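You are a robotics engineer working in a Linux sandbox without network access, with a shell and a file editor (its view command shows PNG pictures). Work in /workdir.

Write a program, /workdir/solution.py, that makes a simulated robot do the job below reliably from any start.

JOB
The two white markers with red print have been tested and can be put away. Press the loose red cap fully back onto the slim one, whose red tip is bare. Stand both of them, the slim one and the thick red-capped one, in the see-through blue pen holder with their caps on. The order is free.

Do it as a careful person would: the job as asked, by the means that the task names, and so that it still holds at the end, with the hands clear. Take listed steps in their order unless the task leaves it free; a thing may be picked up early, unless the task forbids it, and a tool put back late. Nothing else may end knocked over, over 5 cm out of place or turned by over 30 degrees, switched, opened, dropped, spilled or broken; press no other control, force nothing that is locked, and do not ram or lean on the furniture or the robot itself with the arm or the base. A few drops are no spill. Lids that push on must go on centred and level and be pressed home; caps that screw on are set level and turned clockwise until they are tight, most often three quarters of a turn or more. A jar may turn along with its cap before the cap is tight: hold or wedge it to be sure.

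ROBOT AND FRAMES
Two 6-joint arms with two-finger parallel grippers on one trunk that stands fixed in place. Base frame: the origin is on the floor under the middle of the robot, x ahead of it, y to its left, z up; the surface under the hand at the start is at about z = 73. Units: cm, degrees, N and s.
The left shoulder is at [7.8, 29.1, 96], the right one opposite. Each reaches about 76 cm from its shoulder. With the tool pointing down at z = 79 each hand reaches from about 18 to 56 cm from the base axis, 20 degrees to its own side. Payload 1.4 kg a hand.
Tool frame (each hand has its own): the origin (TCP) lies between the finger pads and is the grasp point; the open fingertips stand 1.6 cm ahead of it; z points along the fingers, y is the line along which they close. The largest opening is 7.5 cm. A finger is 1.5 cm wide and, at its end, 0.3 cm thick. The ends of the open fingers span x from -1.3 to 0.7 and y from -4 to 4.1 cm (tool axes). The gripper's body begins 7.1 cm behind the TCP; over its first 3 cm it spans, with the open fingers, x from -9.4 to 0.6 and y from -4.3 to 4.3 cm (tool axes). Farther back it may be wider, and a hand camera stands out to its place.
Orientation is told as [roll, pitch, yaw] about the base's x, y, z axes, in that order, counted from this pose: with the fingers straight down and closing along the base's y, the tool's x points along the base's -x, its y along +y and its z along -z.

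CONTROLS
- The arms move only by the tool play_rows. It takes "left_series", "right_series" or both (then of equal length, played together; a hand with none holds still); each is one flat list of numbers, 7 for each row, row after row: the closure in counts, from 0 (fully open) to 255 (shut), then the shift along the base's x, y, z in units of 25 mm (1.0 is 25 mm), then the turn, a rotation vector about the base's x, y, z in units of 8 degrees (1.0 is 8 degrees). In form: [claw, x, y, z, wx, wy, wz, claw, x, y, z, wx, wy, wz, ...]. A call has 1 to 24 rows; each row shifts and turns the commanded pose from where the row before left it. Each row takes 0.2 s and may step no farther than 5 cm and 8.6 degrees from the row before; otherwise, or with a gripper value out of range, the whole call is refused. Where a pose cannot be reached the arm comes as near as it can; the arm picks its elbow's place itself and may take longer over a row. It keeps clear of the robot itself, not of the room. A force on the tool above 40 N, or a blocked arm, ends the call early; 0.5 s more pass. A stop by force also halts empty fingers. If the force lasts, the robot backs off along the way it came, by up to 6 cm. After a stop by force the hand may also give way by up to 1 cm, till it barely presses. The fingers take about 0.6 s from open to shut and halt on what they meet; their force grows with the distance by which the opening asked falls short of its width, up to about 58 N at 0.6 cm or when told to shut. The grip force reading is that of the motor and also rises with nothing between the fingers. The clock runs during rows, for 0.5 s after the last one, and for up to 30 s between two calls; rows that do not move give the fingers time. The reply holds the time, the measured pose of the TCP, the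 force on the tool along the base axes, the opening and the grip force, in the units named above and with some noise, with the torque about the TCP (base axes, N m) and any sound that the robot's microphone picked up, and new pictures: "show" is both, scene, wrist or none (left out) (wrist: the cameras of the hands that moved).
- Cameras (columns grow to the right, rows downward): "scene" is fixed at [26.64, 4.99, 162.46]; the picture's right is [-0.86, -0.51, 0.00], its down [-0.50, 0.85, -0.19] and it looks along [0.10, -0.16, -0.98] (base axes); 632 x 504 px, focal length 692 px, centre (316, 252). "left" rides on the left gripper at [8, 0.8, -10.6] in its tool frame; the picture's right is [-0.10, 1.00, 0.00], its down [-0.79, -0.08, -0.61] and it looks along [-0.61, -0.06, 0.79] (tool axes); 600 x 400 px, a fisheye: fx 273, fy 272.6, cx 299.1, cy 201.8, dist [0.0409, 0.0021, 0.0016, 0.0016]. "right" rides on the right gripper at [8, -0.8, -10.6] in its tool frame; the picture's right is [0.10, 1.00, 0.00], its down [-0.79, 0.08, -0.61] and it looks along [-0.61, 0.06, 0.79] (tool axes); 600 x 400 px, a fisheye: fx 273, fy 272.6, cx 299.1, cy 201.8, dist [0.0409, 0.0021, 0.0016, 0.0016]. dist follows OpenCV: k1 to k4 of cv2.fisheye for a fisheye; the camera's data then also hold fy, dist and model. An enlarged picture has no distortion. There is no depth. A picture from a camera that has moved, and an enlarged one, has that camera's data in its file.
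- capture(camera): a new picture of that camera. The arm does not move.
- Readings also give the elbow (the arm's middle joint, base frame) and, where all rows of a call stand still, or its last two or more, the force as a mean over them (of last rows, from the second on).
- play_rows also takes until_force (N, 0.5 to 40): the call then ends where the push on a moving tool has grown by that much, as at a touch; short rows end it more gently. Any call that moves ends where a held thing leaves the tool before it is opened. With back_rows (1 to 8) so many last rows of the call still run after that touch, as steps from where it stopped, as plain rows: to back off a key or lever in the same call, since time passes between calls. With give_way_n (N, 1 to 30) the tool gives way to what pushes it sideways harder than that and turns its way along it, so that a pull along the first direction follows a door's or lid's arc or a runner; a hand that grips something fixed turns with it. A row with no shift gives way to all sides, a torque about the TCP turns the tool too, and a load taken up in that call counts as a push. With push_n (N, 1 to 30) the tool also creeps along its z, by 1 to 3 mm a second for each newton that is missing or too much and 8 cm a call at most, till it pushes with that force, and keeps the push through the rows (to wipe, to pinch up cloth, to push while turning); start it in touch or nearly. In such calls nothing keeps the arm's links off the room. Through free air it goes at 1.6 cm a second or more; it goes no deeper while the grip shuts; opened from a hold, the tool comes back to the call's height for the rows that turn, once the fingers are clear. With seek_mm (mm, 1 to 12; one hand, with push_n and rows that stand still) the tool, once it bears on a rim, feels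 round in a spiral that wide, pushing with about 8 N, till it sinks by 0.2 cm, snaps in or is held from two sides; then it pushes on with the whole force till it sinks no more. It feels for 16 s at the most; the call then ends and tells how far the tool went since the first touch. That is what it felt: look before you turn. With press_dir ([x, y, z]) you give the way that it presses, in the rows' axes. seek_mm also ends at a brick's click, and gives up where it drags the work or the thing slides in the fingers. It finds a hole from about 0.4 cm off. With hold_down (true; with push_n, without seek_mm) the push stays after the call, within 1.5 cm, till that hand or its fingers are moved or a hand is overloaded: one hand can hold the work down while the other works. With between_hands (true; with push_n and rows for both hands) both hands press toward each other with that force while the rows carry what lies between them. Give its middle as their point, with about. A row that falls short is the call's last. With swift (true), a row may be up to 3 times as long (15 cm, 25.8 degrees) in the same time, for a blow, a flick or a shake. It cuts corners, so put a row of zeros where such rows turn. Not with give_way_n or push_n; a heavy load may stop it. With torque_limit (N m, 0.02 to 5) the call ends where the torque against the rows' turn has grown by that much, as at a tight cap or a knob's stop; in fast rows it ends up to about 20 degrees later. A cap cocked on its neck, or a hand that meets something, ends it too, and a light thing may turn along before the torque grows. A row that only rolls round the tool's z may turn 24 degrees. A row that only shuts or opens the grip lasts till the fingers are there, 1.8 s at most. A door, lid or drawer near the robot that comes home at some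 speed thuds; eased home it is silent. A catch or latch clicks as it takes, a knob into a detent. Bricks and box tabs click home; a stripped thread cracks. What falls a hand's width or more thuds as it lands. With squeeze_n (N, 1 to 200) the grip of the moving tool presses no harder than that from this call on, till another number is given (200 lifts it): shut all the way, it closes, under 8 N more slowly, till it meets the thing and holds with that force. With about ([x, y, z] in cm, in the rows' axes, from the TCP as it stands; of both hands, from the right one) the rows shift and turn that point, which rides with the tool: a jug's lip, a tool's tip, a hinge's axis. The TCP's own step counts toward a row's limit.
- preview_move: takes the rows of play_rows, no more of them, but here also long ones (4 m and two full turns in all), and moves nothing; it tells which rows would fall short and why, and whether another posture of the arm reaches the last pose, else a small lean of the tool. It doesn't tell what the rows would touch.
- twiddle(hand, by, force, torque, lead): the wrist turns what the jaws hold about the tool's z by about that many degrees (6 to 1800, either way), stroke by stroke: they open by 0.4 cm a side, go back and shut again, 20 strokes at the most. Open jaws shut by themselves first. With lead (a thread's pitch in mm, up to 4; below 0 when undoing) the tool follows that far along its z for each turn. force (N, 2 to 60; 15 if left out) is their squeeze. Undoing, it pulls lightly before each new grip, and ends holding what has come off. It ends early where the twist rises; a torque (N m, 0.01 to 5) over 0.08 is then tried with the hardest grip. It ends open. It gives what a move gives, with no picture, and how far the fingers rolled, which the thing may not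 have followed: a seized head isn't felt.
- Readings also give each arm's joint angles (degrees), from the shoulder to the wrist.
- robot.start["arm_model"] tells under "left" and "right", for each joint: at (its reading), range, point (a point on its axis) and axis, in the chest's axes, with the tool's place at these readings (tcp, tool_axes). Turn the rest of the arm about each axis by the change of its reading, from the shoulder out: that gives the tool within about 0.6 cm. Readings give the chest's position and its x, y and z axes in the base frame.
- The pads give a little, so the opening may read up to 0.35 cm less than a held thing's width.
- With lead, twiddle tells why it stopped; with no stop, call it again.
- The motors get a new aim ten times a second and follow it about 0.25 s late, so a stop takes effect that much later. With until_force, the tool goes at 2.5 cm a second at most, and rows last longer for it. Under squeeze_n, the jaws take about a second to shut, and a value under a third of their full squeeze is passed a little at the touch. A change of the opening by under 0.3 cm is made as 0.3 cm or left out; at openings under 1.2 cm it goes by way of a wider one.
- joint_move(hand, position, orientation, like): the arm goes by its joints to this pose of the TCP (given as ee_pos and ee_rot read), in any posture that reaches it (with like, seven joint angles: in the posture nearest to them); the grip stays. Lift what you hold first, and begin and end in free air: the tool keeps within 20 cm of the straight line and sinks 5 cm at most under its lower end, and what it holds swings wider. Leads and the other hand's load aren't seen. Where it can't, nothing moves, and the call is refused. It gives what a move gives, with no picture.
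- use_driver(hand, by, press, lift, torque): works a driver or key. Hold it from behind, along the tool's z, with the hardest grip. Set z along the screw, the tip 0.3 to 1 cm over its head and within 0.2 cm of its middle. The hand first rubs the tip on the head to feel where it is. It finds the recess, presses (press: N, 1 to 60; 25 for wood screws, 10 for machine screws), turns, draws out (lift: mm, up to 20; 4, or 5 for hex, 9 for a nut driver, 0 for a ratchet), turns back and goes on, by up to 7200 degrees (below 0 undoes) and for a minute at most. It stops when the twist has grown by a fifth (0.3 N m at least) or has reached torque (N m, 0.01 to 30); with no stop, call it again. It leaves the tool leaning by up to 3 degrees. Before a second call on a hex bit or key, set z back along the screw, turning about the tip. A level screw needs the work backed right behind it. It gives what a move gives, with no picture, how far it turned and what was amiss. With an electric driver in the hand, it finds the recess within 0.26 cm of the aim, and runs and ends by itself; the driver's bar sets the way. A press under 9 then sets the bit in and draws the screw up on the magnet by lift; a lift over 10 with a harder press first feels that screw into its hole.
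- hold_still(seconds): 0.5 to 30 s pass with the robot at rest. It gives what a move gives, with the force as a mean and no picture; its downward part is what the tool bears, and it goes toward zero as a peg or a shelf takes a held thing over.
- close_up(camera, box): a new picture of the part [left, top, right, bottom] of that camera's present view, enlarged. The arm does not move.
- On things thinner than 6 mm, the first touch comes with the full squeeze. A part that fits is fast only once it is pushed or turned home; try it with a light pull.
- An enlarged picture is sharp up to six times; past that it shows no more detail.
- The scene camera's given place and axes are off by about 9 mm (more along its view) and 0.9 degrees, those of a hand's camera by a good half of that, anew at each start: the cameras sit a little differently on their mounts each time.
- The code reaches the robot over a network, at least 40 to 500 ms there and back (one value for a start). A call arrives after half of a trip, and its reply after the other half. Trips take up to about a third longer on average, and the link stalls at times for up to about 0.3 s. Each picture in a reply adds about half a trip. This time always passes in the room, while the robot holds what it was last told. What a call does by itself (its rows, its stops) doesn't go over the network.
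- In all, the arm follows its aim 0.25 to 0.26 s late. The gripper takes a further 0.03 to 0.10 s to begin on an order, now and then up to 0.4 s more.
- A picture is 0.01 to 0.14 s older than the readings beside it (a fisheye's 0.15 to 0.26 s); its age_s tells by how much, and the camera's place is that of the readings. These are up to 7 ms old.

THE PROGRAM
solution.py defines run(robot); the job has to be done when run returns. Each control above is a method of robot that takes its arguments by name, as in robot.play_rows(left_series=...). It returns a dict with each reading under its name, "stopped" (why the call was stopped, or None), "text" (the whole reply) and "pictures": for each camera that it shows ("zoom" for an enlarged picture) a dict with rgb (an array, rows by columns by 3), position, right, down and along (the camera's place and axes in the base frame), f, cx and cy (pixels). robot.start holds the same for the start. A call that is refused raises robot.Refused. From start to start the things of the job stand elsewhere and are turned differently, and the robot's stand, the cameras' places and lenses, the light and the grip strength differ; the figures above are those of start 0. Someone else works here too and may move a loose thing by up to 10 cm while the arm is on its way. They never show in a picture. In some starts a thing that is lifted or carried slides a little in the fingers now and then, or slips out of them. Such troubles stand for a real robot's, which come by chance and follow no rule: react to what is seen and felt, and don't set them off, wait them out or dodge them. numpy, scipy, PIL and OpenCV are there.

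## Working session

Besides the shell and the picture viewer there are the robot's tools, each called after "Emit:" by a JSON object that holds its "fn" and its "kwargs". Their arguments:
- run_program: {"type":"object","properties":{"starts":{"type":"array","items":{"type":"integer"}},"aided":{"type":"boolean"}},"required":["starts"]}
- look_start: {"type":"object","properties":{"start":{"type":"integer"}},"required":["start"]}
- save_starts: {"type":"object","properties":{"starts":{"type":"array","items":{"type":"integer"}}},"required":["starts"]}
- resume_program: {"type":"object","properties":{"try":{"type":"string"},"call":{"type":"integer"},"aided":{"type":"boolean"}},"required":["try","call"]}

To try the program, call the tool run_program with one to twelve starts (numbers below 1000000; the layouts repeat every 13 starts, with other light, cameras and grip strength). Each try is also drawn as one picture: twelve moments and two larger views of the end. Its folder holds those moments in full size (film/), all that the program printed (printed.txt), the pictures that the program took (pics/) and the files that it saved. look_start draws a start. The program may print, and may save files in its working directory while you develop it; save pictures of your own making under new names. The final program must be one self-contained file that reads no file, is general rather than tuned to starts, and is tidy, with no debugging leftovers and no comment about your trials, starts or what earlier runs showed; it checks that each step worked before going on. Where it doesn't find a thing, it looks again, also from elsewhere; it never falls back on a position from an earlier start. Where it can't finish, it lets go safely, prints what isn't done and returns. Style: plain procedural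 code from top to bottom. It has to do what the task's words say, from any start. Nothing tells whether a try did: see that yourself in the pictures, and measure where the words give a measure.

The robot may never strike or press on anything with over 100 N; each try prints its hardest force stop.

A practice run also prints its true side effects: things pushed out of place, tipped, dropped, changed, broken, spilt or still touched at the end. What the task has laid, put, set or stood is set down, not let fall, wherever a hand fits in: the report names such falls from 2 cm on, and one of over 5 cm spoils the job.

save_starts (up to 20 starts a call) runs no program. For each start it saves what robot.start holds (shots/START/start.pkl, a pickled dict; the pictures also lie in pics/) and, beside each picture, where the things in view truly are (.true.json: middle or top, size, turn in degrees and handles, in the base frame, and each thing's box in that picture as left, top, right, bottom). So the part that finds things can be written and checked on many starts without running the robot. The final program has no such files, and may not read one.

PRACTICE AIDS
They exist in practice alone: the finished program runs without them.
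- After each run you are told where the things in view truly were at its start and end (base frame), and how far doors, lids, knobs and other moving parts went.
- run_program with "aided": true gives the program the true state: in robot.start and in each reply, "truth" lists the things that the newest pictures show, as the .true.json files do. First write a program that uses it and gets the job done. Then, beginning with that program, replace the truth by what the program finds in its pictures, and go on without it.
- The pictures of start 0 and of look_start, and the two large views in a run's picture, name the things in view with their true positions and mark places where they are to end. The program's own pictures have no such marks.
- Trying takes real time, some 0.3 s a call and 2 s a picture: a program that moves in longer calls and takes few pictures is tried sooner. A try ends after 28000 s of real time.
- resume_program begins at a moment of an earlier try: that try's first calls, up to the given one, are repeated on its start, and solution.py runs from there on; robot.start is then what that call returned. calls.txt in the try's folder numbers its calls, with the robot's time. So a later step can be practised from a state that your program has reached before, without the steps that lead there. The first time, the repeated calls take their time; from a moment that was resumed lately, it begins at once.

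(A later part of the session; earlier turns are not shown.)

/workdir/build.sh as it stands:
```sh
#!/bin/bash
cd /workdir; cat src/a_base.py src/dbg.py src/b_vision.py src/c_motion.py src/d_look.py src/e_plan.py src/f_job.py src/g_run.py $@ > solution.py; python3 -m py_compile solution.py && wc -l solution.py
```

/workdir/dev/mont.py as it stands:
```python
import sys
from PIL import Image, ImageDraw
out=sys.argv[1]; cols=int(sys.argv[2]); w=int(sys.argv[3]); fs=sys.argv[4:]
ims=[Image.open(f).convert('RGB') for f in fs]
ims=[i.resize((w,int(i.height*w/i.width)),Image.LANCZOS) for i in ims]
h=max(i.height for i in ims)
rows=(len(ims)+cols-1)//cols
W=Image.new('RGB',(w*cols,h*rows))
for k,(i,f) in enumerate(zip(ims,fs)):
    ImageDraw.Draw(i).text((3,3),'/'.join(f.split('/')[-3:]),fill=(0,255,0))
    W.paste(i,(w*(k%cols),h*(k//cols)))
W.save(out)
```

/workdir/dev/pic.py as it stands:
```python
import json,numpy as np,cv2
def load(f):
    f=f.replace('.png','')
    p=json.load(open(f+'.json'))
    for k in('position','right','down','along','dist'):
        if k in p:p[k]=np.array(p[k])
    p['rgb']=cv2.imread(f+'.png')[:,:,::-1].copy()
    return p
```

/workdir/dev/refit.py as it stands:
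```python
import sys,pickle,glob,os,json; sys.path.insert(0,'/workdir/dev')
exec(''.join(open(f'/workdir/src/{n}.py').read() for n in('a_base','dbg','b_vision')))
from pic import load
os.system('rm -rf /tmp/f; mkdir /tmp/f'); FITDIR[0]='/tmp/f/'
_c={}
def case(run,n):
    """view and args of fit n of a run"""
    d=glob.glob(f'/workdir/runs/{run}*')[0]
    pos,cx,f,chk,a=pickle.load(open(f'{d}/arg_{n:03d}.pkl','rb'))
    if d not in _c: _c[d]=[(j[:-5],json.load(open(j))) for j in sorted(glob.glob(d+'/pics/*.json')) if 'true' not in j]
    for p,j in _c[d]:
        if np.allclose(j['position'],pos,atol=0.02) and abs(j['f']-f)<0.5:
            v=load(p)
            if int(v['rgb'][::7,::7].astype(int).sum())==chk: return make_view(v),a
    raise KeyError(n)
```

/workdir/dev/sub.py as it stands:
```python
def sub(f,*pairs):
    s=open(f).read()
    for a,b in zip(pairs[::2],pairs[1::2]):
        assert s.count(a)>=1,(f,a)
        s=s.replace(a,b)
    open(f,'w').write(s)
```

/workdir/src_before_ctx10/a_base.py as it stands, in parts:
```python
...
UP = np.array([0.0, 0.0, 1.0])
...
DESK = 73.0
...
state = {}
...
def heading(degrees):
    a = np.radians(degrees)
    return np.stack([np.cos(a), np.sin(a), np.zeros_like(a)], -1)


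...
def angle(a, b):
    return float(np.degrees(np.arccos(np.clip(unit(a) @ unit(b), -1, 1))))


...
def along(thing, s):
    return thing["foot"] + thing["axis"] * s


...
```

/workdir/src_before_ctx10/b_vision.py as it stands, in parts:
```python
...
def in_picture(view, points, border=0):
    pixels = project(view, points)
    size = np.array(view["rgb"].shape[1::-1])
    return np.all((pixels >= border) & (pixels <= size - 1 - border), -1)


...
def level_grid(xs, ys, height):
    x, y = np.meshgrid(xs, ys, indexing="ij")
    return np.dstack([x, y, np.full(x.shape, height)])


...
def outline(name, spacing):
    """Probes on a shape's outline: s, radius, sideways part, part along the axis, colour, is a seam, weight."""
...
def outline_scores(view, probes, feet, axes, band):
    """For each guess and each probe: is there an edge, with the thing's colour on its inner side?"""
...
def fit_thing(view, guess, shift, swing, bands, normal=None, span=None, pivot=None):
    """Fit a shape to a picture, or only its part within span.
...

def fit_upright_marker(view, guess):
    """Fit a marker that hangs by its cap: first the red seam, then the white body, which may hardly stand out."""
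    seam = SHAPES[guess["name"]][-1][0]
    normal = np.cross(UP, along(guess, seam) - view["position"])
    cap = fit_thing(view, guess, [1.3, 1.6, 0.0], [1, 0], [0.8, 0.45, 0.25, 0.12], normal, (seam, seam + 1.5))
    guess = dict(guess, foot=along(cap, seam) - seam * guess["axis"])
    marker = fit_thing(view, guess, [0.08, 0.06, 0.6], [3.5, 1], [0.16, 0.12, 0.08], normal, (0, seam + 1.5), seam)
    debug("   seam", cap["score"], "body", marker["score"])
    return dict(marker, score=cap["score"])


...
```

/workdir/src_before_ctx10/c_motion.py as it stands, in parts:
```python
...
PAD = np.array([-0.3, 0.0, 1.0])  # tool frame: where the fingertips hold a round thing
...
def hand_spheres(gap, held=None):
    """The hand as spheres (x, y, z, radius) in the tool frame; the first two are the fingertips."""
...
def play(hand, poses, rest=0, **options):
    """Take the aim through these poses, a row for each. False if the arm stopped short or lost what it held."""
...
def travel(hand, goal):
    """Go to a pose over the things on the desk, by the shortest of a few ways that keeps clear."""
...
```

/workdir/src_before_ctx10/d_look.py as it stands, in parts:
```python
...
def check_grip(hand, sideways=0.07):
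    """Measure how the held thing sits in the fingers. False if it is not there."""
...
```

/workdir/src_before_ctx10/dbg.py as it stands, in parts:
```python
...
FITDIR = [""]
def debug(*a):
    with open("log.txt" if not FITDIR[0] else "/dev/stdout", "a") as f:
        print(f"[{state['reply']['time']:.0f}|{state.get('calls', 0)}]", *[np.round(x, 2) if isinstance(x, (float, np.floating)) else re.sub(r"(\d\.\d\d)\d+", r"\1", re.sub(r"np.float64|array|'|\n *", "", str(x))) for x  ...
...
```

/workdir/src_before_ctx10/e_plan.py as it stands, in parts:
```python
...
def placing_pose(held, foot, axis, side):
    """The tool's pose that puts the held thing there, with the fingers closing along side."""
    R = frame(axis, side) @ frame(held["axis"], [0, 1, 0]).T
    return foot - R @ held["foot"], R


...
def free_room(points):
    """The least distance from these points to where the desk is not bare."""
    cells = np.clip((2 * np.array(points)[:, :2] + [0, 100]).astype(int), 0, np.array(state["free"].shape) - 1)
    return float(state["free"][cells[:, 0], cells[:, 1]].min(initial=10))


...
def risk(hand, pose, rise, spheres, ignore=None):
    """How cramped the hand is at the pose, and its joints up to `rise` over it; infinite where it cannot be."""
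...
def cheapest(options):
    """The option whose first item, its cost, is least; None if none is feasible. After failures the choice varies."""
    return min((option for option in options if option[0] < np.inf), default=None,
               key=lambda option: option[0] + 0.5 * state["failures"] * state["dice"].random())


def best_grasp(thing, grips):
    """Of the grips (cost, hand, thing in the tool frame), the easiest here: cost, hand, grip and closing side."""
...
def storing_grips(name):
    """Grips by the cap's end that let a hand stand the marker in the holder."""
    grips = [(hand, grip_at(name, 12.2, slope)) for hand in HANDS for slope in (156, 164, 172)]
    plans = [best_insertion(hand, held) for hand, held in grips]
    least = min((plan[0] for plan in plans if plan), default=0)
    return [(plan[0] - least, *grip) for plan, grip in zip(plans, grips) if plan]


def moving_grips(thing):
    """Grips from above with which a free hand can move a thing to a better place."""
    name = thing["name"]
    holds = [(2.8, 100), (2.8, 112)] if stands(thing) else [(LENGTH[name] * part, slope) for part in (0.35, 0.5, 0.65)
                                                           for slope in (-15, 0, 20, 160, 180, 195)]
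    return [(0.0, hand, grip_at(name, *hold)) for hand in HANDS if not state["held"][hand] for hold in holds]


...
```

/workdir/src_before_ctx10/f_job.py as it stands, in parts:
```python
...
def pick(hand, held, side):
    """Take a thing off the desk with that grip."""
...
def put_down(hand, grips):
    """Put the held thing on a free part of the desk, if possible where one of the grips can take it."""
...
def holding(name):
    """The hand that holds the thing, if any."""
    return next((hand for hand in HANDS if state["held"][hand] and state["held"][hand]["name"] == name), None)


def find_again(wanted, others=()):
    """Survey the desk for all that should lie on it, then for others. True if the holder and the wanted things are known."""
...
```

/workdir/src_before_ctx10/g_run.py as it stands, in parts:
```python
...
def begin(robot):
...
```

```bash
cd /workdir; cat > /tmp/e1.py <<'EOF'
exec(open('dev/sub.py').read())
sub('src/b_vision.py', '''def fit_upright_marker(view, guess):''', '''def best_swing(view, guess, centre, normal):
    """The guess swung about the line through centre along normal, to where it fits the picture best."""
    probes = outline(guess["name"], 0.5)
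    degrees, slides = map(np.ravel, np.meshgrid(np.arange(-100, 101, 2.0), [-0.6, 0, 0.6]))
    turns = Rotation.from_rotvec(np.outer(np.radians(degrees), normal))
    axes = turns.apply(guess["axis"])
    feet = centre + turns.apply(guess["foot"] - centre) + slides[:, None] * axes
    weights = probes[:, 6] * in_picture(view, feet[:, None] + axes[:, None] * probes[:, :1], 3)
    best = np.argmax(np.sum(outline_scores(view, probes, feet, axes, 0.25) * weights, 1) / (weights.sum(1) + 4))
    return dict(guess, foot=feet[best], axis=axes[best])


def fit_upright_marker(view, guess):''')
EOF
python3 /tmp/e1.py; cat > /tmp/t1.py <<'EOF'
exec(open('dev/refit.py').read())
import re
state['reply']={'time':0}
runs=sorted(glob.glob('runs/029*'))
for d in runs:
    run=os.path.basename(d)
    for f in sorted(glob.glob(d+'/arg_*.pkl')):
        a=pickle.load(open(f,'rb'))[4]
        if len(a)==7 and isinstance(a[0],dict) and a[0]['name']!='cap' and a[1][0]==0.6 and a[1][2]==0.2 and a[4] is not None:
            n=int(f[-7:-4])
            try: v,a=case(run,n)
            except KeyError: print(run,n,'nopic'); continue
            g,normal=a[0],a[4]
            # pinch: point of the axis nearest the tool's pad, from the camera pose
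            cam=v['position']
            s=np.arange(0,14,0.1); dist=np.linalg.norm(along(g,s[:,None])-cam,axis=1)
            js=json.load(open(sorted(glob.glob(d+'/pics/000_left.json'))[0]))
            cand=s[np.argsort(np.abs(dist-14.3))]
            sp=12.2 if abs(np.linalg.norm(along(g,12.2)-cam)-14.3)<0.9 else cand[0]
            FITDIR[1]=n
            f0=fit_thing(v,*a)
            g2=best_swing(v,g,along(g,sp),normal)
            ang=angle(g2['axis'],g['axis'])
            out=''
            if ang>3:
                f1=fit_thing(v,g2,*a[1:]); out=f"{f1['score']:.2f} turned {angle(f1['axis'],g['axis']):.0f}"
            print(run[-3:],n,g['name'],f"sp {sp:.1f} {f0['score']:.2f} coarse {ang:.0f}",out)
EOF
python3 /tmp/t1.py 2>&1 | grep -v "coarse [02] $"
```

```text
029_start600 7 nopic
029_start600 14 nopic
029_start600 15 nopic
029_start600 35 nopic
029_start600 40 nopic
029_start600 41 nopic
029_start600 79 nopic
029_start600 84 nopic
029_start600 85 nopic
029_start601 8 nopic
029_start601 16 nopic
029_start601 17 nopic
029_start601 40 nopic
029_start601 45 nopic
029_start601 46 nopic
029_start601 90 nopic
029_start601 91 nopic
029_start602 7 nopic
029_start602 14 nopic
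029_start602 15 nopic
029_start602 35 nopic
029_start602 36 nopic
029_start602 72 nopic
029_start602 73 nopic
029_start603 7 nopic
029_start603 20 nopic
029_start603 21 nopic
029_start603 41 nopic
029_start603 42 nopic
029_start603 68 nopic
029_start603 69 nopic
029_start605 7 nopic
029_start605 20 nopic
029_start605 27 nopic
029_start605 28 nopic
029_start605 48 nopic
029_start605 49 nopic
029_start605 79 nopic
029_start605 80 nopic
029_start606 7 nopic
029_start606 20 nopic
029_start606 21 nopic
029_start606 41 nopic
029_start606 46 nopic
029_start606 47 nopic
029_start606 82 nopic
029_start606 83 nopic
029_start607 7 nopic
029_start607 14 nopic
029_start607 21 nopic
029_start607 28 nopic
029_start607 29 nopic
029_start607 33 nopic
029_start607 37 nopic
029_start607 41 nopic
029_start607 45 nopic
029_start607 56 nopic
029_start607 57 nopic
029_start607 91 nopic
029_start607 92 nopic
029_start607 110 nopic
029_start607 119 nopic
029_start607 128 nopic
029_start607 129 nopic
029_start608 7 nopic
029_start608 14 nopic
029_start608 15 nopic
029_start608 35 nopic
029_start608 40 nopic
029_start608 41 nopic
029_start608 73 nopic
029_start608 74 nopic
029_start609 7 nopic
029_start609 54 nopic
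029_start609 60 nopic
029_start609 61 nopic
029_start609 98 nopic
029_start609 99 nopic
029_start609 118 nopic
029_start609 123 nopic
029_start609 124 nopic
029_start610 7 nopic
029_start610 14 nopic
029_start610 15 nopic
029_start610 35 nopic
029_start610 40 nopic
029_start610 41 nopic
029_start610 73 nopic
029_start610 74 nopic
029_start611 7 nopic
029_start611 14 nopic
029_start611 15 nopic
029_start611 28 nopic
029_start611 48 nopic
029_start611 49 nopic
029_start611 89 nopic
029_start611 90 nopic
029_start612 7 nopic
029_start612 14 nopic
029_start612 15 nopic
029_start612 35 nopic
029_start612 40 nopic
029_start612 41 nopic
029_start612 80 nopic
029_start612 81 nopic
```

```bash
cd /workdir; sed -i 's/atol=0.02/atol=1.2/; s/return make_view(v),a/return dict(make_view(v),position=pos),a/' dev/refit.py; python3 /tmp/t1.py 2>&1 | grep -v "coarse [02] $"
```

```text
600 14 thick sp 12.2 0.76 coarse 4 0.76 turned 3
600 35 bare sp 7.2 0.59 coarse 84 0.42 turned 84
600 79 slim sp 12.2 0.84 coarse 8 0.78 turned 7
600 84 slim sp 12.2 0.78 coarse 12 0.68 turned 12
600 85 slim sp 12.2 0.54 coarse 18 0.36 turned 18
601 16 thick sp 12.2 0.79 coarse 12 0.74 turned 5
601 17 thick sp 12.2 0.55 coarse 6 0.54 turned 4
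601 90 slim sp 12.2 0.76 coarse 10 0.75 turned 10
602 14 thick sp 12.2 0.85 coarse 12 0.80 turned 12
602 72 slim sp 12.2 0.76 coarse 8 0.73 turned 4
602 73 slim sp 12.2 0.78 coarse 4 0.76 turned 4
603 7 thick sp 4.5 0.58 coarse 4 0.58 turned 3
603 42 bare sp 6.8 0.52 coarse 10 0.53 turned 9
603 68 slim sp 12.2 0.81 coarse 26 0.53 turned 27
603 69 slim sp 12.2 0.52 coarse 6 0.54 turned 5
605 20 thick sp 12.2 0.74 coarse 4 0.76 turned 4
605 27 thick sp 12.2 0.85 coarse 8 0.82 turned 4
605 79 slim sp 12.2 0.84 coarse 12 0.79 turned 9
605 80 slim sp 12.2 0.38 coarse 82 0.44 turned 81
606 20 thick sp 12.2 0.82 coarse 8 0.73 turned 8
606 41 bare sp 5.4 0.58 coarse 42 0.53 turned 43
606 82 slim sp 12.2 0.81 coarse 18 0.61 turned 18
607 14 thick sp 12.2 0.82 coarse 10 0.80 turned 6
607 28 thick sp 12.2 0.69 coarse 4 0.68 turned 3
607 29 thick sp 12.2 0.15 coarse 100 0.28 turned 99
607 33 thick sp 12.2 0.17 coarse 100 0.29 turned 102
607 37 thick sp 12.2 0.19 coarse 100 0.30 turned 101
607 41 thick sp 12.2 0.20 coarse 100 0.30 turned 100
607 45 thick sp 12.2 0.15 coarse 100 0.29 turned 101
607 57 bare sp 7.2 0.48 coarse 8 0.46 turned 6
607 91 slim sp 12.2 0.83 coarse 6 0.78 turned 5
607 92 slim sp 12.2 0.56 coarse 6 0.55 turned 5
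607 128 thick sp 12.2 0.80 coarse 12 0.74 turned 11
607 129 thick sp 12.2 0.54 coarse 6 0.51 turned 5
608 14 thick sp 12.2 0.72 coarse 6 0.71 turned 2
608 35 bare sp 8.1 0.59 coarse 14 0.57 turned 14
608 73 slim sp 12.2 0.87 coarse 10 0.88 turned 10
608 74 slim sp 12.2 0.63 coarse 8 0.62 turned 7
609 54 bare sp 9.8 0.56 coarse 6 0.57 turned 6
609 98 slim sp 12.2 0.73 coarse 16 0.73 turned 16
609 99 slim sp 12.2 0.51 coarse 6 0.50 turned 5
609 118 thick sp 9.8 0.56 coarse 4 0.55 turned 4
610 14 thick sp 3.1 0.79 coarse 16 0.60 turned 16
029_start610 15 nopic
029_start610 40 nopic
610 73 slim sp 3.2 0.83 coarse 14 0.70 turned 14
029_start610 74 nopic
611 14 thick sp 12.2 0.81 coarse 18 0.61 turned 14
611 15 thick sp 12.2 0.55 coarse 6 0.52 turned 6
611 28 thick sp 12.2 0.55 coarse 6 0.56 turned 5
611 48 bare sp 8.5 0.62 coarse 6 0.61 turned 3
611 49 bare sp 8.2 0.51 coarse 6 0.52 turned 5
611 89 slim sp 12.2 0.80 coarse 20 0.50 turned 17
611 90 slim sp 12.2 0.56 coarse 24 0.50 turned 19
612 14 thick sp 12.2 0.83 coarse 20 0.71 turned 9
029_start612 35 nopic
029_start612 41 nopic
612 80 slim sp 12.2 0.91 coarse 6 0.89 turned 6
612 81 slim sp 12.2 0.62 coarse 12 0.51 turned 10
```

```bash
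cd /workdir; cat > solution.py <<'EOF'
import numpy as np, cv2
def run(robot):
    print(robot.start["text"][:700])
    for i in range(14):
        r = robot.play_rows(left_series=[255, 0, 0, 0.2, 0, 0, 0], show="wrist")
        print(i, r["time"], r["left_ee_pos"], r["left_finger_gap"], r["left_grip_force"], r["stopped"])
        cv2.imwrite(f"x_{i:02d}.jpg", r["pictures"]["left"]["rgb"][:300, 180:420, ::-1])
        if r["left_finger_gap"] < 0.5:
            break
EOF
```

```text
(no output)
```

Emit:
{"fn": "resume_program", "kwargs": {"try": "029_start605", "call": 50}}

```text
start 605: the program ran to its end; ended at 69 s after 13 calls; force stops 0; side effects: none; picture: runs/031_start605/film.png
truly, at the start (base frame, cm): red ink permanent marker middle [44.8, 10.4, 73.8], turned 179.0 degrees; pen holder top [56.1, -1.5, 73.4], turned 82.0 degrees; red ink slim permanent marker middle [45.0, -6.6, 73.6], turned 180.0 degrees; slim permanent marker cap middle [34.9, 2.0, 75.1], turned 180.0 degrees; permanent marker cap middle [44.7, 5.3, 73.8], turned 179.0 degrees; pen holder middle [56.1, -1.5, 78.4], turned 82.0 degrees; refillable permanent marker cap middle [46.8, 21.4, 73.8], turned 117.0 degrees; black ink refillable permanent marker middle [51.4, 23.7, 73.8], turned 117.0 degrees; fineliner middle [61.5, -4.4, 73.5], turned -68.0 degrees; curled top note middle [63.7, -17.2, 75.9], its own corners [[68.0, -16.7, 79.0], [59.7, -18.8, 79.0], [59.8, -19.6, 73.6], [68.2, -17.5, 73.6]], 36% lying open; rubber stamp middle [49.0, 37.0, 76.9], turned -160.0 degrees; sticky note pad middle [63.2, -15.2, 73.3], turned -166.0 degrees; click pen middle [63.0, -16.2, 74.0], turned 104.0 degrees; slim permanent marker cap middle [65.9, 9.3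, 73.7], turned 28.0 degrees; black ink slim permanent marker middle [68.3, 4.8, 73.7], turned 28.0 degrees
truly, at the end (base frame, cm): red ink permanent marker middle [31.4, 19.4, 73.8], turned 147.0 degrees; pen holder top [56.1, -1.5, 73.4], turned 82.0 degrees; red ink slim permanent marker middle [45.0, -6.6, 73.6], turned 180.0 degrees; permanent marker cap middle [34.2, 23.7, 73.9], turned 147.0 degrees; refillable permanent marker cap middle [46.8, 21.4, 73.8], turned 117.0 degrees; black ink refillable permanent marker middle [51.4, 23.7, 73.8], turned 117.0 degrees; rubber stamp middle [49.0, 37.0, 76.9], turned -160.0 degrees; slim permanent marker cap middle [34.9, 2.0, 75.1], turned 180.0 degrees; pen holder middle [56.1, -1.5, 78.4], turned 82.0 degrees; ink pad middle [50.0, 51.0, 73.8], turned 180.0 degrees; slim permanent marker cap middle [65.9, 9.3, 73.7], turned 28.0 degrees; block of packing slips middle [64.0, 42.5, 73.5], turned -172.0 degrees; slim whiteboard marker cap middle [69.3, 13.5, 73.7], turned 20.0 degrees; fineliner middle [61.5, -4.4, 73.5], turned -68.0 degrees; gel pen cap middle [73.2, 14.3, 73.6], turned -163.0 degrees; black ink slim permanent marker middle [68.3, 4.8, 73.7], turned 28.0 degrees
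time: 57.4
left_ee_pos: [36.34, 23.5, 74.68]
left_ee_rot: [-1.8, 24.1, 60.1]
left_ft_force: [0.3, 0.1, 5.8]
left_mean force: [0.14, 0.45, 5.6]
left_torque: [0.03, 0.04, 0.03]
left_finger_gap: 1.77
left_grip_force: 56.7
left_joint angles: [-5.1, 45.4, 0.0, 108.1, 39.4, 69.4, 53.0]
left_elbow: [26.7, 31.77, 114.5]
right_ee_pos: [25.04, -30.15, 95.01]
right_ee_rot: [-0.2, -9.7, -0.2]
right_ft_force: [1.2, -0.5, 0.3]
right_mean force: [1.29, 0.18, 0.36]
right_torque: [-0.02, 0.05, -0.03]
right_finger_gap: 7.5
right_grip_force: 0.1
right_joint angles: [-0.3, -17.3, 0.0, 125.0, 62.6, 90.2, 0.0]
right_elbow: [0.21, -30.0, 121.22]
left joints allow a turn about the tool's z of: [180.0, -60.0]
chest 
0 58.2 [36.35, 23.5, 74.72] 1.77 57.0 None
1 59.1 [35.58, 23.61, 74.79] 1.77 57.1 None
2 60.0 [35.02, 23.66, 74.91] 1.77 56.7 None
3 60.9 [34.85, 23.66, 75.26] 1.89 0.5 None
4 61.8 [34.84, 23.67, 75.79] 1.77 57.0 None
5 62.6 [34.75, 23.63, 76.23] 1.77 56.8 None
6 63.5 [34.7, 23.66, 76.77] 1.77 56.8 None
7 64.4 [34.73, 23.63, 77.31] 1.77 57.3 None
8 65.3 [34.76, 23.64, 77.69] 1.77 57.3 None
9 66.1 [34.76, 23.65, 78.24] 1.77 56.9 None
10 67.0 [34.55, 23.63, 78.72] 1.77 57.1 None
11 68.1 [34.56, 23.62, 79.19] 1.89 0.0 None
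12 69.1 [34.46, 23.66, 79.24] 0.0 41.6 stopped in row 1 (left hand): the held thing left the tool; the commanded pose is now the measured one
```

```bash
cd /workdir; python3 dev/mont.py /tmp/m.png 7 240 runs/031_start605/x_*.jpg
```

```text
(no output)
```

View /tmp/m.png

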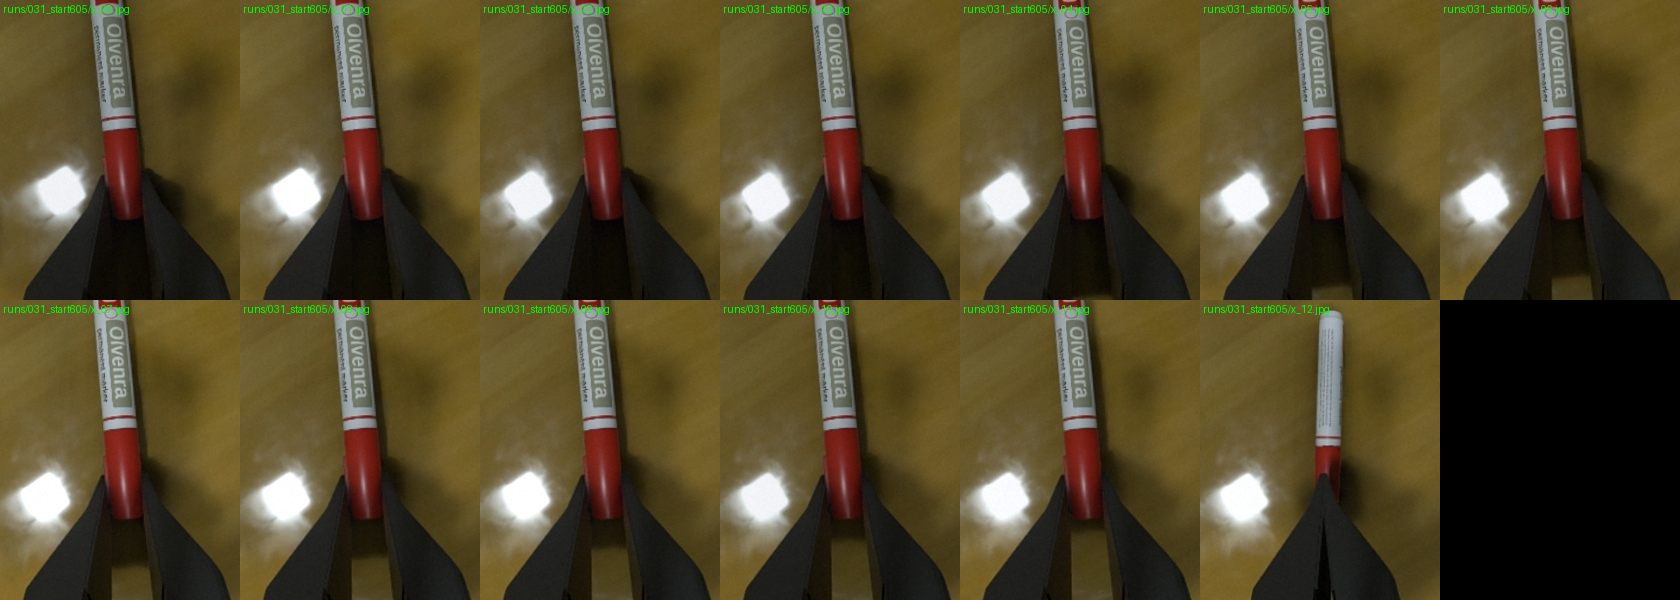

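```bash
cd /workdir; cat > dev/x_hold.py <<'EOF'


def watch(hand, tag, n=24):
    t0, slack = state["reply"]["time"], []
    for i in range(n):
        p, R = state["aim"][hand]
        ok = play(hand, [(p + UP * (0.3 if i % 2 == 0 else -0.3), R)])
        r = state["reply"]
        if state["held"][hand] is None:
            break
        if r[hand + "_grip_force"] < 35:
            slack.append((round(r["time"] - t0, 1), r[hand + "_finger_gap"], r[hand + "_grip_force"]))
    debug("HOLD", tag, hand, "for", state["reply"]["time"] - t0, "slack", slack, "LOST" if state["held"][hand] is None else "kept")
    check_grip(hand, 0.25)


def run(robot):
    begin(robot)
    for mode in ["mid", "end", "hang", "mid", "hang", "end", "mid", "hang"]:
        if not find_again(["thick"]):
            continue
        thing = state["things"]["thick"]
        if mode == "mid":
            grasp = best_grasp(thing, [g for g in moving_grips(thing) if 6 < (PAD - g[2]["foot"]) @ g[2]["axis"] < 8])
            ok = grasp and pick(*grasp[1:])
        else:
            grasp = best_grasp(thing, storing_grips("thick"))
            ok = grasp and pick(*grasp[1:])
        hand = holding("thick")
        if not ok or not hand:
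            debug("HOLD", mode, "lost in the pick" if grasp else "no grasp")
            continue
        if mode == "hang":
            spheres = hand_spheres(2)
            options = []
            for spot in level_grid(np.arange(30, 44, 4.0), np.arange(-14, 15, 4.0), DESK + 4).reshape(-1, 3):
                for side in heading(np.arange(0, 360, 15.0)):
                    pose = placing_pose(state["held"][hand], spot, UP, side)
                    options.append((risk(hand, pose, 3, spheres) + np.exp(-free_room([spot]) / 3), pose))
            best = cheapest(options)
            if not (best and travel(hand, best[1])):
                debug("HOLD", mode, "lost in the carry" if not state["held"][hand] else "no way")
        if state["held"][hand]:
            watch(hand, mode)
        if state["held"][hand]:
            put_down(hand, storing_grips("thick"))
EOF
./build.sh dev/x_hold.py
```

```text
1775 solution.py
```

Emit:
{"fn": "run_program", "kwargs": {"starts": [600,603,605,606,607,602]}}

```text
start 600: the program ran to its end; ended at 565 s after 416 calls; force stops 0; side effects: marker red/cap was dropped, not set down; picture: runs/032_start600/film.png
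truly, at the start (base frame, cm): red ink permanent marker middle [39.8, 10.4, 73.8], turned 179.0 degrees; pen holder top [48.6, -3.0, 73.4], turned 45.0 degrees; red ink slim permanent marker middle [40.0, -6.6, 73.6], turned 180.0 degrees; refillable permanent marker cap middle [41.8, 21.4, 73.8], turned 117.0 degrees; permanent marker cap middle [39.7, 5.3, 73.8], turned 179.0 degrees; pen holder middle [48.6, -3.0, 78.4], turned 45.0 degrees; slim permanent marker cap middle [29.9, 2.0, 75.1], turned 180.0 degrees; black ink refillable permanent marker middle [46.4, 23.7, 73.8], turned 117.0 degrees; fineliner middle [51.1, -8.6, 73.5], turned -106.0 degrees; curled top note middle [58.7, -17.2, 75.9], its own corners [[63.0, -16.7, 79.0], [54.7, -18.8, 79.0], [54.8, -19.6, 73.6], [63.2, -17.5, 73.6]], 36% lying open; fineliner cap middle [56.2, -10.0, 73.6], turned -106.0 degrees; click pen middle [58.0, -16.2, 74.0], turned 104.0 degrees; sticky note pad middle [58.2, -15.2, 73.3], turned -166.0 degrees; rubber stamp middle [44.0, 37.0, 76.9], turned -160.0 degrees; slim permanent marker cap middle [60.9, 9.3, 73.7], turned 28.0 degrees; slim whiteboard marker cap middle [64.3, 13.5, 73.7], turned 20.0 degrees
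truly, at the end (base frame, cm): red ink permanent marker middle [39.4, -18.6, 73.8], turned 32.0 degrees; pen holder top [48.6, -3.0, 73.4], turned 45.0 degrees; red ink slim permanent marker middle [40.0, -6.6, 73.6], turned 180.0 degrees; permanent marker cap middle [36.7, -14.2, 73.9], turned 32.0 degrees; slim permanent marker cap middle [29.9, 2.0, 75.1], turned 180.0 degrees; pen holder middle [48.6, -3.0, 78.4], turned 45.0 degrees; rubber stamp middle [44.0, 37.0, 76.9], turned -160.0 degrees; refillable permanent marker cap middle [41.8, 21.4, 73.8], turned 117.0 degrees; fineliner middle [51.1, -8.6, 73.5], turned -106.0 degrees; black ink refillable permanent marker middle [46.4, 23.7, 73.8], turned 117.0 degrees; curled top note middle [58.7, -17.2, 75.9], its own corners [[63.0, -16.7, 79.0], [54.7, -18.8, 79.0], [54.8, -19.6, 73.6], [63.2, -17.5, 73.6]], 36% lying open; fineliner cap middle [56.2, -10.0, 73.6], turned -106.0 degrees; click pen middle [58.0, -16.2, 74.0], turned 104.0 degrees; sticky note pad middle [58.2, -15.2, 73.3], turned -166.0 degrees; ink pad middle [45.0, 51.0, 73.8], turned 180.0 degrees; block of packing slips middle [59.0, 42.5, 73.5], turned -172.0 degrees

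start 603: the program ran to its end; ended at 525 s after 435 calls; force stops 0; side effects: none; picture: runs/032_start603/film.png
truly, at the start (base frame, cm): red ink permanent marker middle [49.8, 0.4, 73.8], turned 179.0 degrees; pen holder top [60.0, -8.1, 73.4], turned 87.0 degrees; red ink slim permanent marker middle [50.0, -16.6, 73.6], turned 180.0 degrees; slim permanent marker cap middle [39.9, -8.0, 75.1], turned 180.0 degrees; refillable permanent marker cap middle [51.8, 11.4, 73.8], turned 117.0 degrees; permanent marker cap middle [49.7, -4.7, 73.8], turned 179.0 degrees; black ink refillable permanent marker middle [56.4, 13.7, 73.8], turned 117.0 degrees; rubber stamp middle [54.0, 27.0, 76.9], turned -160.0 degrees; pen holder middle [60.0, -8.1, 78.4], turned 87.0 degrees; fineliner middle [65.6, -10.6, 73.5], turned -64.0 degrees; curled top note middle [68.7, -27.2, 75.9], its own corners [[73.0, -26.7, 79.0], [64.6, -28.8, 79.0], [64.8, -29.6, 73.6], [73.2, -27.5, 73.6]], 36% lying open; sticky note pad middle [68.2, -25.2, 73.3], turned -166.0 degrees; click pen middle [68.0, -26.2, 74.0], turned 104.0 degrees; slim permanent marker cap middle [70.9, -0.7, 73.7], turned 28.0 degrees
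truly, at the end (base frame, cm): red ink permanent marker middle [30.2, -15.9, 73.8], turned -180.0 degrees; pen holder top [60.0, -8.1, 73.4], turned 87.0 degrees; red ink slim permanent marker middle [50.0, -16.6, 73.6], turned 180.0 degrees; permanent marker cap middle [30.2, -10.7, 73.8], turned -180.0 degrees; slim permanent marker cap middle [39.9, -8.0, 75.1], turned 180.0 degrees; pen holder middle [60.0, -8.1, 78.4], turned 87.0 degrees; refillable permanent marker cap middle [51.8, 11.4, 73.8], turned 117.0 degrees; rubber stamp middle [54.0, 27.0, 76.9], turned -160.0 degrees; fineliner middle [65.6, -10.6, 73.5], turned -64.0 degrees; black ink refillable permanent marker middle [56.4, 13.7, 73.8], turned 117.0 degrees; ink pad middle [55.0, 41.0, 73.8], turned 180.0 degrees; fineliner cap middle [70.3, -8.2, 73.6], turned -64.0 degrees; sticky note pad middle [68.2, -25.2, 73.3], turned -166.0 degrees; slim permanent marker cap middle [70.9, -0.7, 73.7], turned 28.0 degrees; click pen middle [68.0, -26.2, 74.0], turned 104.0 degrees; curled top note middle [68.7, -27.2, 75.9], its own corners [[73.0, -26.7, 79.0], [64.6, -28.8, 79.0], [64.8, -29.6, 73.6], [73.2, -27.5, 73.6]], 36% lying open
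truly, parts that move: click pen button slides from 0 (shut) to 8 (open) mm: -0 at the start, -0 to -0 on the way, -0 at the end

start 605: the program ran to its end; ended at 399 s after 385 calls; force stops 0; side effects: none; picture: runs/032_start605/film.png
truly, at the start (base frame, cm): red ink permanent marker middle [44.8, 10.4, 73.8], turned 179.0 degrees; pen holder top [56.1, -1.5, 73.4], turned 82.0 degrees; red ink slim permanent marker middle [45.0, -6.6, 73.6], turned 180.0 degrees; slim permanent marker cap middle [34.9, 2.0, 75.1], turned 180.0 degrees; permanent marker cap middle [44.7, 5.3, 73.8], turned 179.0 degrees; pen holder middle [56.1, -1.5, 78.4], turned 82.0 degrees; refillable permanent marker cap middle [46.8, 21.4, 73.8], turned 117.0 degrees; black ink refillable permanent marker middle [51.4, 23.7, 73.8], turned 117.0 degrees; fineliner middle [61.5, -4.4, 73.5], turned -68.0 degrees; curled top note middle [63.7, -17.2, 75.9], its own corners [[68.0, -16.7, 79.0], [59.7, -18.8, 79.0], [59.8, -19.6, 73.6], [68.2, -17.5, 73.6]], 36% lying open; rubber stamp middle [49.0, 37.0, 76.9], turned -160.0 degrees; sticky note pad middle [63.2, -15.2, 73.3], turned -166.0 degrees; click pen middle [63.0, -16.2, 74.0], turned 104.0 degrees; slim permanent marker cap middle [65.9, 9.3, 73.7], turned 28.0 degrees; black ink slim permanent marker middle [68.3, 4.8, 73.7], turned 28.0 degrees
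truly, at the end (base frame, cm): red ink permanent marker middle [33.5, 17.5, 73.8], turned 153.0 degrees; pen holder top [56.1, -1.5, 73.4], turned 82.0 degrees; red ink slim permanent marker middle [45.0, -6.6, 73.6], turned 180.0 degrees; permanent marker cap middle [35.8, 22.1, 73.8], turned 153.0 degrees; refillable permanent marker cap middle [46.8, 21.4, 73.8], turned 117.0 degrees; black ink refillable permanent marker middle [51.4, 23.7, 73.8], turned 117.0 degrees; rubber stamp middle [49.0, 37.0, 76.9], turned -160.0 degrees; slim permanent marker cap middle [34.9, 2.0, 75.1], turned 180.0 degrees; pen holder middle [56.1, -1.5, 78.4], turned 82.0 degrees; slim permanent marker cap middle [65.9, 9.3, 73.7], turned 28.0 degrees; ink pad middle [50.0, 51.0, 73.8], turned 180.0 degrees; block of packing slips middle [64.0, 42.5, 73.5], turned -172.0 degrees; slim whiteboard marker cap middle [69.3, 13.5, 73.7], turned 20.0 degrees; fineliner middle [61.5, -4.4, 73.5], turned -68.0 degrees; gel pen cap middle [73.2, 14.3, 73.6], turned -163.0 degrees; black ink slim permanent marker middle [68.3, 4.8, 73.7], turned 28.0 degrees

start 606: the program ran to its end; ended at 476 s after 462 calls; force stops 0; side effects: none; picture: runs/032_start606/film.png
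truly, at the start (base frame, cm): red ink permanent marker middle [44.8, 0.4, 73.8], turned 179.0 degrees; pen holder top [53.9, -10.3, 73.4], turned -23.0 degrees; red ink slim permanent marker middle [45.0, -16.6, 73.6], turned 180.0 degrees; slim permanent marker cap middle [34.9, -8.0, 75.1], turned 180.0 degrees; refillable permanent marker cap middle [46.8, 11.4, 73.8], turned 117.0 degrees; permanent marker cap middle [44.7, -4.7, 73.8], turned 179.0 degrees; black ink refillable permanent marker middle [51.4, 13.7, 73.8], turned 117.0 degrees; rubber stamp middle [49.0, 27.0, 76.9], turned -160.0 degrees; fineliner cap middle [50.3, -20.0, 73.6], turned -174.0 degrees; fineliner middle [49.7, -14.8, 73.5], turned -174.0 degrees; pen holder middle [53.9, -10.3, 78.4], turned -23.0 degrees; curled top note middle [63.7, -27.2, 75.9], its own corners [[68.0, -26.7, 79.0], [59.6, -28.8, 79.0], [59.8, -29.6, 73.6], [68.2, -27.5, 73.6]], 36% lying open; slim permanent marker cap middle [65.9, -0.7, 73.7], turned 28.0 degrees; click pen middle [63.0, -26.2, 74.0], turned 104.0 degrees; sticky note pad middle [63.2, -25.2, 73.3], turned -166.0 degrees; slim whiteboard marker cap middle [69.3, 3.5, 73.7], turned 20.0 degrees
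truly, at the end (base frame, cm): red ink permanent marker middle [32.4, 9.6, 73.8], turned -32.0 degrees; pen holder top [53.9, -10.3, 73.4], turned -23.0 degrees; red ink slim permanent marker middle [45.0, -16.6, 73.6], turned 180.0 degrees; permanent marker cap middle [35.2, 14.0, 73.8], turned -32.0 degrees; refillable permanent marker cap middle [46.8, 11.4, 73.8], turned 117.0 degrees; black ink refillable permanent marker middle [51.4, 13.7, 73.8], turned 117.0 degrees; rubber stamp middle [49.0, 27.0, 76.9], turned -160.0 degrees; slim permanent marker cap middle [34.9, -8.0, 75.1], turned 180.0 degrees; pen holder middle [53.9, -10.3, 78.4], turned -23.0 degrees; ink pad middle [50.0, 41.0, 73.8], turned 180.0 degrees; fineliner middle [49.7, -14.8, 73.5], turned -174.0 degrees; block of packing slips middle [64.0, 32.5, 73.5], turned -172.0 degrees; slim permanent marker cap middle [65.9, -0.7, 73.7], turned 28.0 degrees; fineliner cap middle [50.3, -20.0, 73.6], turned -174.0 degrees; slim whiteboard marker cap middle [69.3, 3.5, 73.7], turned 20.0 degrees; gel pen cap middle [73.2, 4.3, 73.6], turned -163.0 degrees

start 607: the program ran to its end; ended at 460 s after 429 calls; force stops 0; side effects: none; picture: runs/032_start607/film.png
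truly, at the start (base frame, cm): red ink permanent marker middle [44.8, 5.4, 73.8], turned 179.0 degrees; pen holder top [56.0, -3.9, 73.4], turned 9.0 degrees; red ink slim permanent marker middle [45.0, -11.6, 73.6], turned 180.0 degrees; slim permanent marker cap middle [34.9, -3.0, 75.1], turned 180.0 degrees; permanent marker cap middle [44.7, 0.3, 73.8], turned 179.0 degrees; refillable permanent marker cap middle [46.8, 16.4, 73.8], turned 117.0 degrees; fineliner middle [54.8, -9.9, 73.5], turned -142.0 degrees; pen holder middle [56.0, -3.9, 78.4], turned 9.0 degrees; fineliner cap middle [58.1, -14.0, 73.6], turned -141.0 degrees; black ink refillable permanent marker middle [51.4, 18.7, 73.8], turned 117.0 degrees; curled top note middle [63.7, -22.2, 75.9], its own corners [[68.0, -21.7, 79.0], [59.7, -23.8, 79.0], [59.8, -24.6, 73.6], [68.2, -22.5, 73.6]], 36% lying open; rubber stamp middle [49.0, 32.0, 76.9], turned -160.0 degrees; sticky note pad middle [63.2, -20.2, 73.3], turned -166.0 degrees; click pen middle [63.0, -21.2, 74.0], turned 104.0 degrees; click pen button middle [69.4, -19.7, 74.0], slid to -0.0 (shut 0.0, open 0.8); black ink slim permanent marker middle [68.3, -0.2, 73.7], turned 28.0 degrees
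truly, at the end (base frame, cm): red ink permanent marker middle [29.3, -9.6, 73.8], turned -152.0 degrees; pen holder top [56.0, -3.9, 73.4], turned 9.0 degrees; red ink slim permanent marker middle [45.0, -11.6, 73.6], turned 180.0 degrees; permanent marker cap middle [31.7, -14.1, 73.9], turned -152.0 degrees; slim permanent marker cap middle [34.9, -3.0, 75.1], turned 180.0 degrees; fineliner middle [54.8, -9.9, 73.5], turned -142.0 degrees; pen holder middle [56.0, -3.9, 78.4], turned 9.0 degrees; fineliner cap middle [58.1, -14.0, 73.6], turned -141.0 degrees; rubber stamp middle [49.0, 32.0, 76.9], turned -160.0 degrees; sticky note pad middle [63.2, -20.2, 73.3], turned -166.0 degrees; curled top note middle [63.7, -22.2, 75.9], its own corners [[68.0, -21.7, 79.0], [59.7, -23.8, 79.0], [59.8, -24.6, 73.6], [68.2, -22.5, 73.6]], 36% lying open; click pen middle [63.0, -21.2, 74.0], turned 104.0 degrees; refillable permanent marker cap middle [46.8, 16.4, 73.8], turned 117.0 degrees; black ink refillable permanent marker middle [51.4, 18.7, 73.8], turned 117.0 degrees; ink pad middle [50.0, 46.0, 73.8], turned 180.0 degrees; click pen button middle [69.4, -19.7, 74.0], slid to -0.0 (shut 0.0, open 0.8)
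truly, parts that move: click pen button slides from 0 (shut) to 8 (open) mm: -0 at the start, -0 to -0 on the way, -0 at the end

start 602: the program ran to its end; ended at 361 s after 343 calls; force stops 0; side effects: none; picture: runs/032_start602/film.png
truly, at the start (base frame, cm): red ink permanent marker middle [49.8, 0.4, 73.8], turned 179.0 degrees; pen holder top [59.8, -9.7, 73.4], turned 158.0 degrees; red ink slim permanent marker middle [50.0, -16.6, 73.6], turned 180.0 degrees; slim permanent marker cap middle [39.9, -8.0, 75.1], turned 180.0 degrees; permanent marker cap middle [49.7, -4.7, 73.8], turned 179.0 degrees; pen holder middle [59.8, -9.7, 78.4], turned 158.0 degrees; refillable permanent marker cap middle [51.8, 11.4, 73.8], turned 117.0 degrees; curled top note middle [68.7, -27.2, 75.9], its own corners [[73.0, -26.7, 79.0], [64.6, -28.8, 79.0], [64.8, -29.6, 73.6], [73.2, -27.5, 73.6]], 36% lying open; rubber stamp middle [54.0, 27.0, 76.9], turned -160.0 degrees; fineliner middle [64.0, -5.2, 73.5], turned 7.0 degrees; black ink refillable permanent marker middle [56.4, 13.7, 73.8], turned 117.0 degrees; sticky note pad middle [68.2, -25.2, 73.3], turned -166.0 degrees; click pen middle [68.0, -26.2, 74.0], turned 104.0 degrees; fineliner cap middle [63.2, 0.0, 73.6], turned 7.0 degrees
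truly, at the end (base frame, cm): red ink permanent marker middle [33.0, -13.2, 73.8], turned -151.0 degrees; pen holder top [59.8, -9.7, 73.4], turned 158.0 degrees; red ink slim permanent marker middle [50.0, -16.6, 73.6], turned 180.0 degrees; permanent marker cap middle [35.5, -17.7, 73.8], turned -151.0 degrees; slim permanent marker cap middle [39.9, -8.0, 75.1], turned 180.0 degrees; pen holder middle [59.8, -9.7, 78.4], turned 158.0 degrees; fineliner middle [64.0, -5.2, 73.5], turned 7.0 degrees; sticky note pad middle [68.2, -25.2, 73.3], turned -166.0 degrees; fineliner cap middle [63.2, 0.0, 73.6], turned 7.0 degrees; refillable permanent marker cap middle [51.8, 11.4, 73.8], turned 117.0 degrees; curled top note middle [68.7, -27.2, 75.9], its own corners [[73.0, -26.7, 79.0], [64.6, -28.8, 79.0], [64.8, -29.6, 73.6], [73.2, -27.5, 73.6]], 36% lying open; click pen middle [68.0, -26.2, 74.0], turned 104.0 degrees; rubber stamp middle [54.0, 27.0, 76.9], turned -160.0 degrees; ink pad middle [55.0, 41.0, 73.8], turned 180.0 degrees; black ink refillable permanent marker middle [56.4, 13.7, 73.8], turned 117.0 degrees; slim permanent marker cap middle [70.9, -0.7, 73.7], turned 28.0 degrees
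```

```bash
cd /workdir; for s in 600 602 603 605 606 607; do echo == $s; grep "HOLD\|DROPPED\|thud" runs/032_start$s/log.txt | cut -c1-200; done
```

```text
== 600
[56|44] HOLD mid left for 27.7 slack [] kept
[130|100] HOLD end right for 27.5 slack [] kept
[208|156] HOLD hang right for 26.6 slack [] kept
[285|213] HOLD mid right for 27.5 slack [] kept
[367|272] HOLD hang right for 27.0 slack [] kept
[445|329] HOLD end right for 27.8 slack [] kept
[515|383] HOLD mid right for 27.6 slack [] kept
[565|416] TEXT [heard: thud, stopped in row 8 (right hand): the held thing left the tool; the commanded pose is now the measured one]
[565|416] DROPPED right
[565|416] HOLD hang lost in the carry
== 602
[41|44] HOLD mid right for 19.7 slack [] kept
[102|102] HOLD end right for 19.7 slack [] kept
[141|133] DROPPED right
[141|133] HOLD hang lost in the pick
[180|177] HOLD mid right for 19.7 slack [] kept
[222|210] DROPPED right
[222|210] HOLD hang lost in the pick
[243|229] DROPPED right
[243|229] HOLD end lost in the pick
[285|274] HOLD mid right for 20.1 slack [] kept
[344|332] HOLD hang right for 19.3 slack [] kept
== 603
[53|48] HOLD mid right for 23.6 slack [] kept
[119|105] HOLD end right for 23.8 slack [] kept
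[191|164] HOLD hang right for 23.3 slack [] kept
[262|223] HOLD mid right for 23.5 slack [] kept
[310|259] DROPPED right
[310|259] HOLD hang lost in the carry
[359|304] HOLD end right for 23.7 slack [] kept
[427|361] HOLD mid right for 23.8 slack [] kept
[503|421] HOLD hang right for 23.0 slack [] kept
== 605
[41|44] HOLD mid left for 20.2 slack [] kept
[100|101] HOLD end left for 20.2 slack [] kept
[162|159] HOLD hang left for 19.9 slack [] kept
[220|215] HOLD mid left for 20.3 slack [] kept
[258|249] DROPPED left
[258|249] HOLD hang lost in the pick
[278|269] DROPPED left
[278|269] HOLD end left for 1.0 slack [] LOST
[319|314] HOLD mid left for 20.2 slack [] kept
[379|372] HOLD hang left for 19.9 slack [] kept
== 606
[40|43] HOLD mid right for 19.6 slack [] kept
[100|100] HOLD end right for 19.5 slack [] kept
[167|160] HOLD hang right for 19.2 slack [] kept
[225|218] HOLD mid right for 19.6 slack [] kept
[285|275] HOLD hang right for 19.1 slack [] kept
[342|332] HOLD end left for 19.5 slack [] kept
[398|390] HOLD mid left for 19.6 slack [] kept
[458|449] HOLD hang left for 19.2 slack [] kept
== 607
[42|44] HOLD mid right for 20.9 slack [] kept
[102|101] HOLD end right for 21.0 slack [] kept
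[167|161] HOLD hang right for 20.4 slack [] kept
[228|219] HOLD mid right for 21.1 slack [] kept
[291|277] HOLD hang right for 20.5 slack [] kept
[334|311] DROPPED right
[334|311] HOLD end lost in the pick
[376|355] HOLD mid right for 20.9 slack [] kept
[441|416] HOLD hang right for 20.4 slack [] kept
```

```bash
cd /workdir; cat dev/plan2.py; ls shots; python3 - <<'EOF'
import pickle
s=pickle.load(open('shots/0/start.pkl','rb'))
print(s['arm_model']['left']['range'])
EOF
```

```text
exec(open('dev/plan.py').read().split("if __name__")[0])
def info(hand,held,thing,side):
    pose=placing_pose(held,thing['foot'],thing['axis'],side)
    return '%s ax %s side %s margin %.0f clear %.1f'%(hand,held['axis'],side,min(joint_margin(hand,pose),joint_margin(hand,raised(pose,7))),clearance(*placed_spheres(hand_spheres(OPENING),pose),thing['name']))
def plan_take(name,G):
    th=state['things'][name]
    g=best_grasp(th,G); h=best_grasp(th,moving_grips(th)); later=min(x[0] for x in G)
    print('  ',name,'direct',g and '%.2f %s'%(g[0]-later,info(g[1],g[2],th,g[3])))
    print('        move  ',h and '%.2f %s'%(h[0],info(h[1],h[2],th,h[3])))
    if h and (not g or g[0]>h[0]+later+1):
        del state['things'][name]; state['held'][h[1]]=h[2]; state['reply']=dict(state['reply']); 
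        pl=best_place(h[1],G); th=state['things'][name]=to_base(h[2],pl[1]); state['held'][h[1]]=None
        g=best_grasp(th,G); print('        STAGE place %.2f'%(pl[0]-later),show(th),g and '%.2f %s'%(g[0]-later,info(g[1],g[2],th,g[3])))
    del state['things'][name]
    return g
for n in [int(a) for a in sys.argv[1:]] or [0,1,2,3,4,5,7,8,9,10,11,12]:
    sx,sy=setup(n); t0=time.time(); state['things']['cap']['clip']=np.array([-1.,0,0])
    print('==',n,sx,sy,state['holder']['top'])
    for name in ('thick','slim'):
        G=storing_grips(name)
        if name=='thick':
            g=plan_take(name,G)
        else:
            state['held']['right']=grip_at('slim',7.5,20); pl=best_place('right',G); th=to_base(state['held']['right'],pl[1]); state['held']['right']=None
            g=best_grasp(th,G); print('   slim place %.2f'%(pl[0]-min(x[0] for x in G)),show(th),info(g[1],g[2],th,g[3]))
        c,hand,held,side=g
        ins=best_insertion(hand,held); state['held'][hand]=held
        over=placing_pose(held,state['holder']['top']+ins[1]+(7.5 if state['stored'] else 5)*UP,UP,ins[2])
        lo=best_lookouts(other_hand(hand),over)
        print('        ins %.2f'%ins[0],ins[1],'head %.0f'%azimuth(over[1][:,2]),'margin %.0f %.0f'%(joint_margin(hand,over),joint_margin(hand,raised(over,-16))),'look %.2f'%lo[0],'%.1fs'%(time.time()-t0))
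        state['held'][hand]=None; state['stored'][name]=ins[1]
        if name=='thick':
            a=plan_take('cap',capping_grips()); state['held']['left']=a[2]
            b=plan_take('bare',standing_grips())
            state['held']={'left':a[2],'right':grip_at('bare',7.5,20)}
            p=best_capping(); sp=hand_spheres(1.2)
            below=placing_pose(state['held']['right'],p[1],UP,p[2]); above=placing_pose(a[2],p[1]+SHOULDER*UP,UP,p[3])
            print('   capping %.2f'%p[0],p[1],round(azimuth(p[2])),round(azimuth(p[3])),'margins %.0f %.0f'%(joint_margin('right',below),min(joint_margin('left',above),joint_margin('left',raised(above,8)))),'arms %.1f'%distance_between(arm_spheres("right", below, sp[:0]), arm_spheres("left", above, sp[:0])),'hands %.1f'%distance_between(placed_spheres(sp, below), placed_spheres(sp, above)))
            state['held']=dict.fromkeys(HANDS)
print([round(joint_margin(h,p)) for h,p in lookouts()],[round(joint_margin(h,parking_pose(h))) for h in HANDS])
0
1
10
11
12
13
14
15
16
17
18
2
3
4
5
7
8
9
[[-148.0, 173.0], [-88.0, 118.0], [0.0, 0.0], [2.0, 175.0], [-88.0, 88.0], [2.0, 178.0], [-118.0, 118.0]]
```

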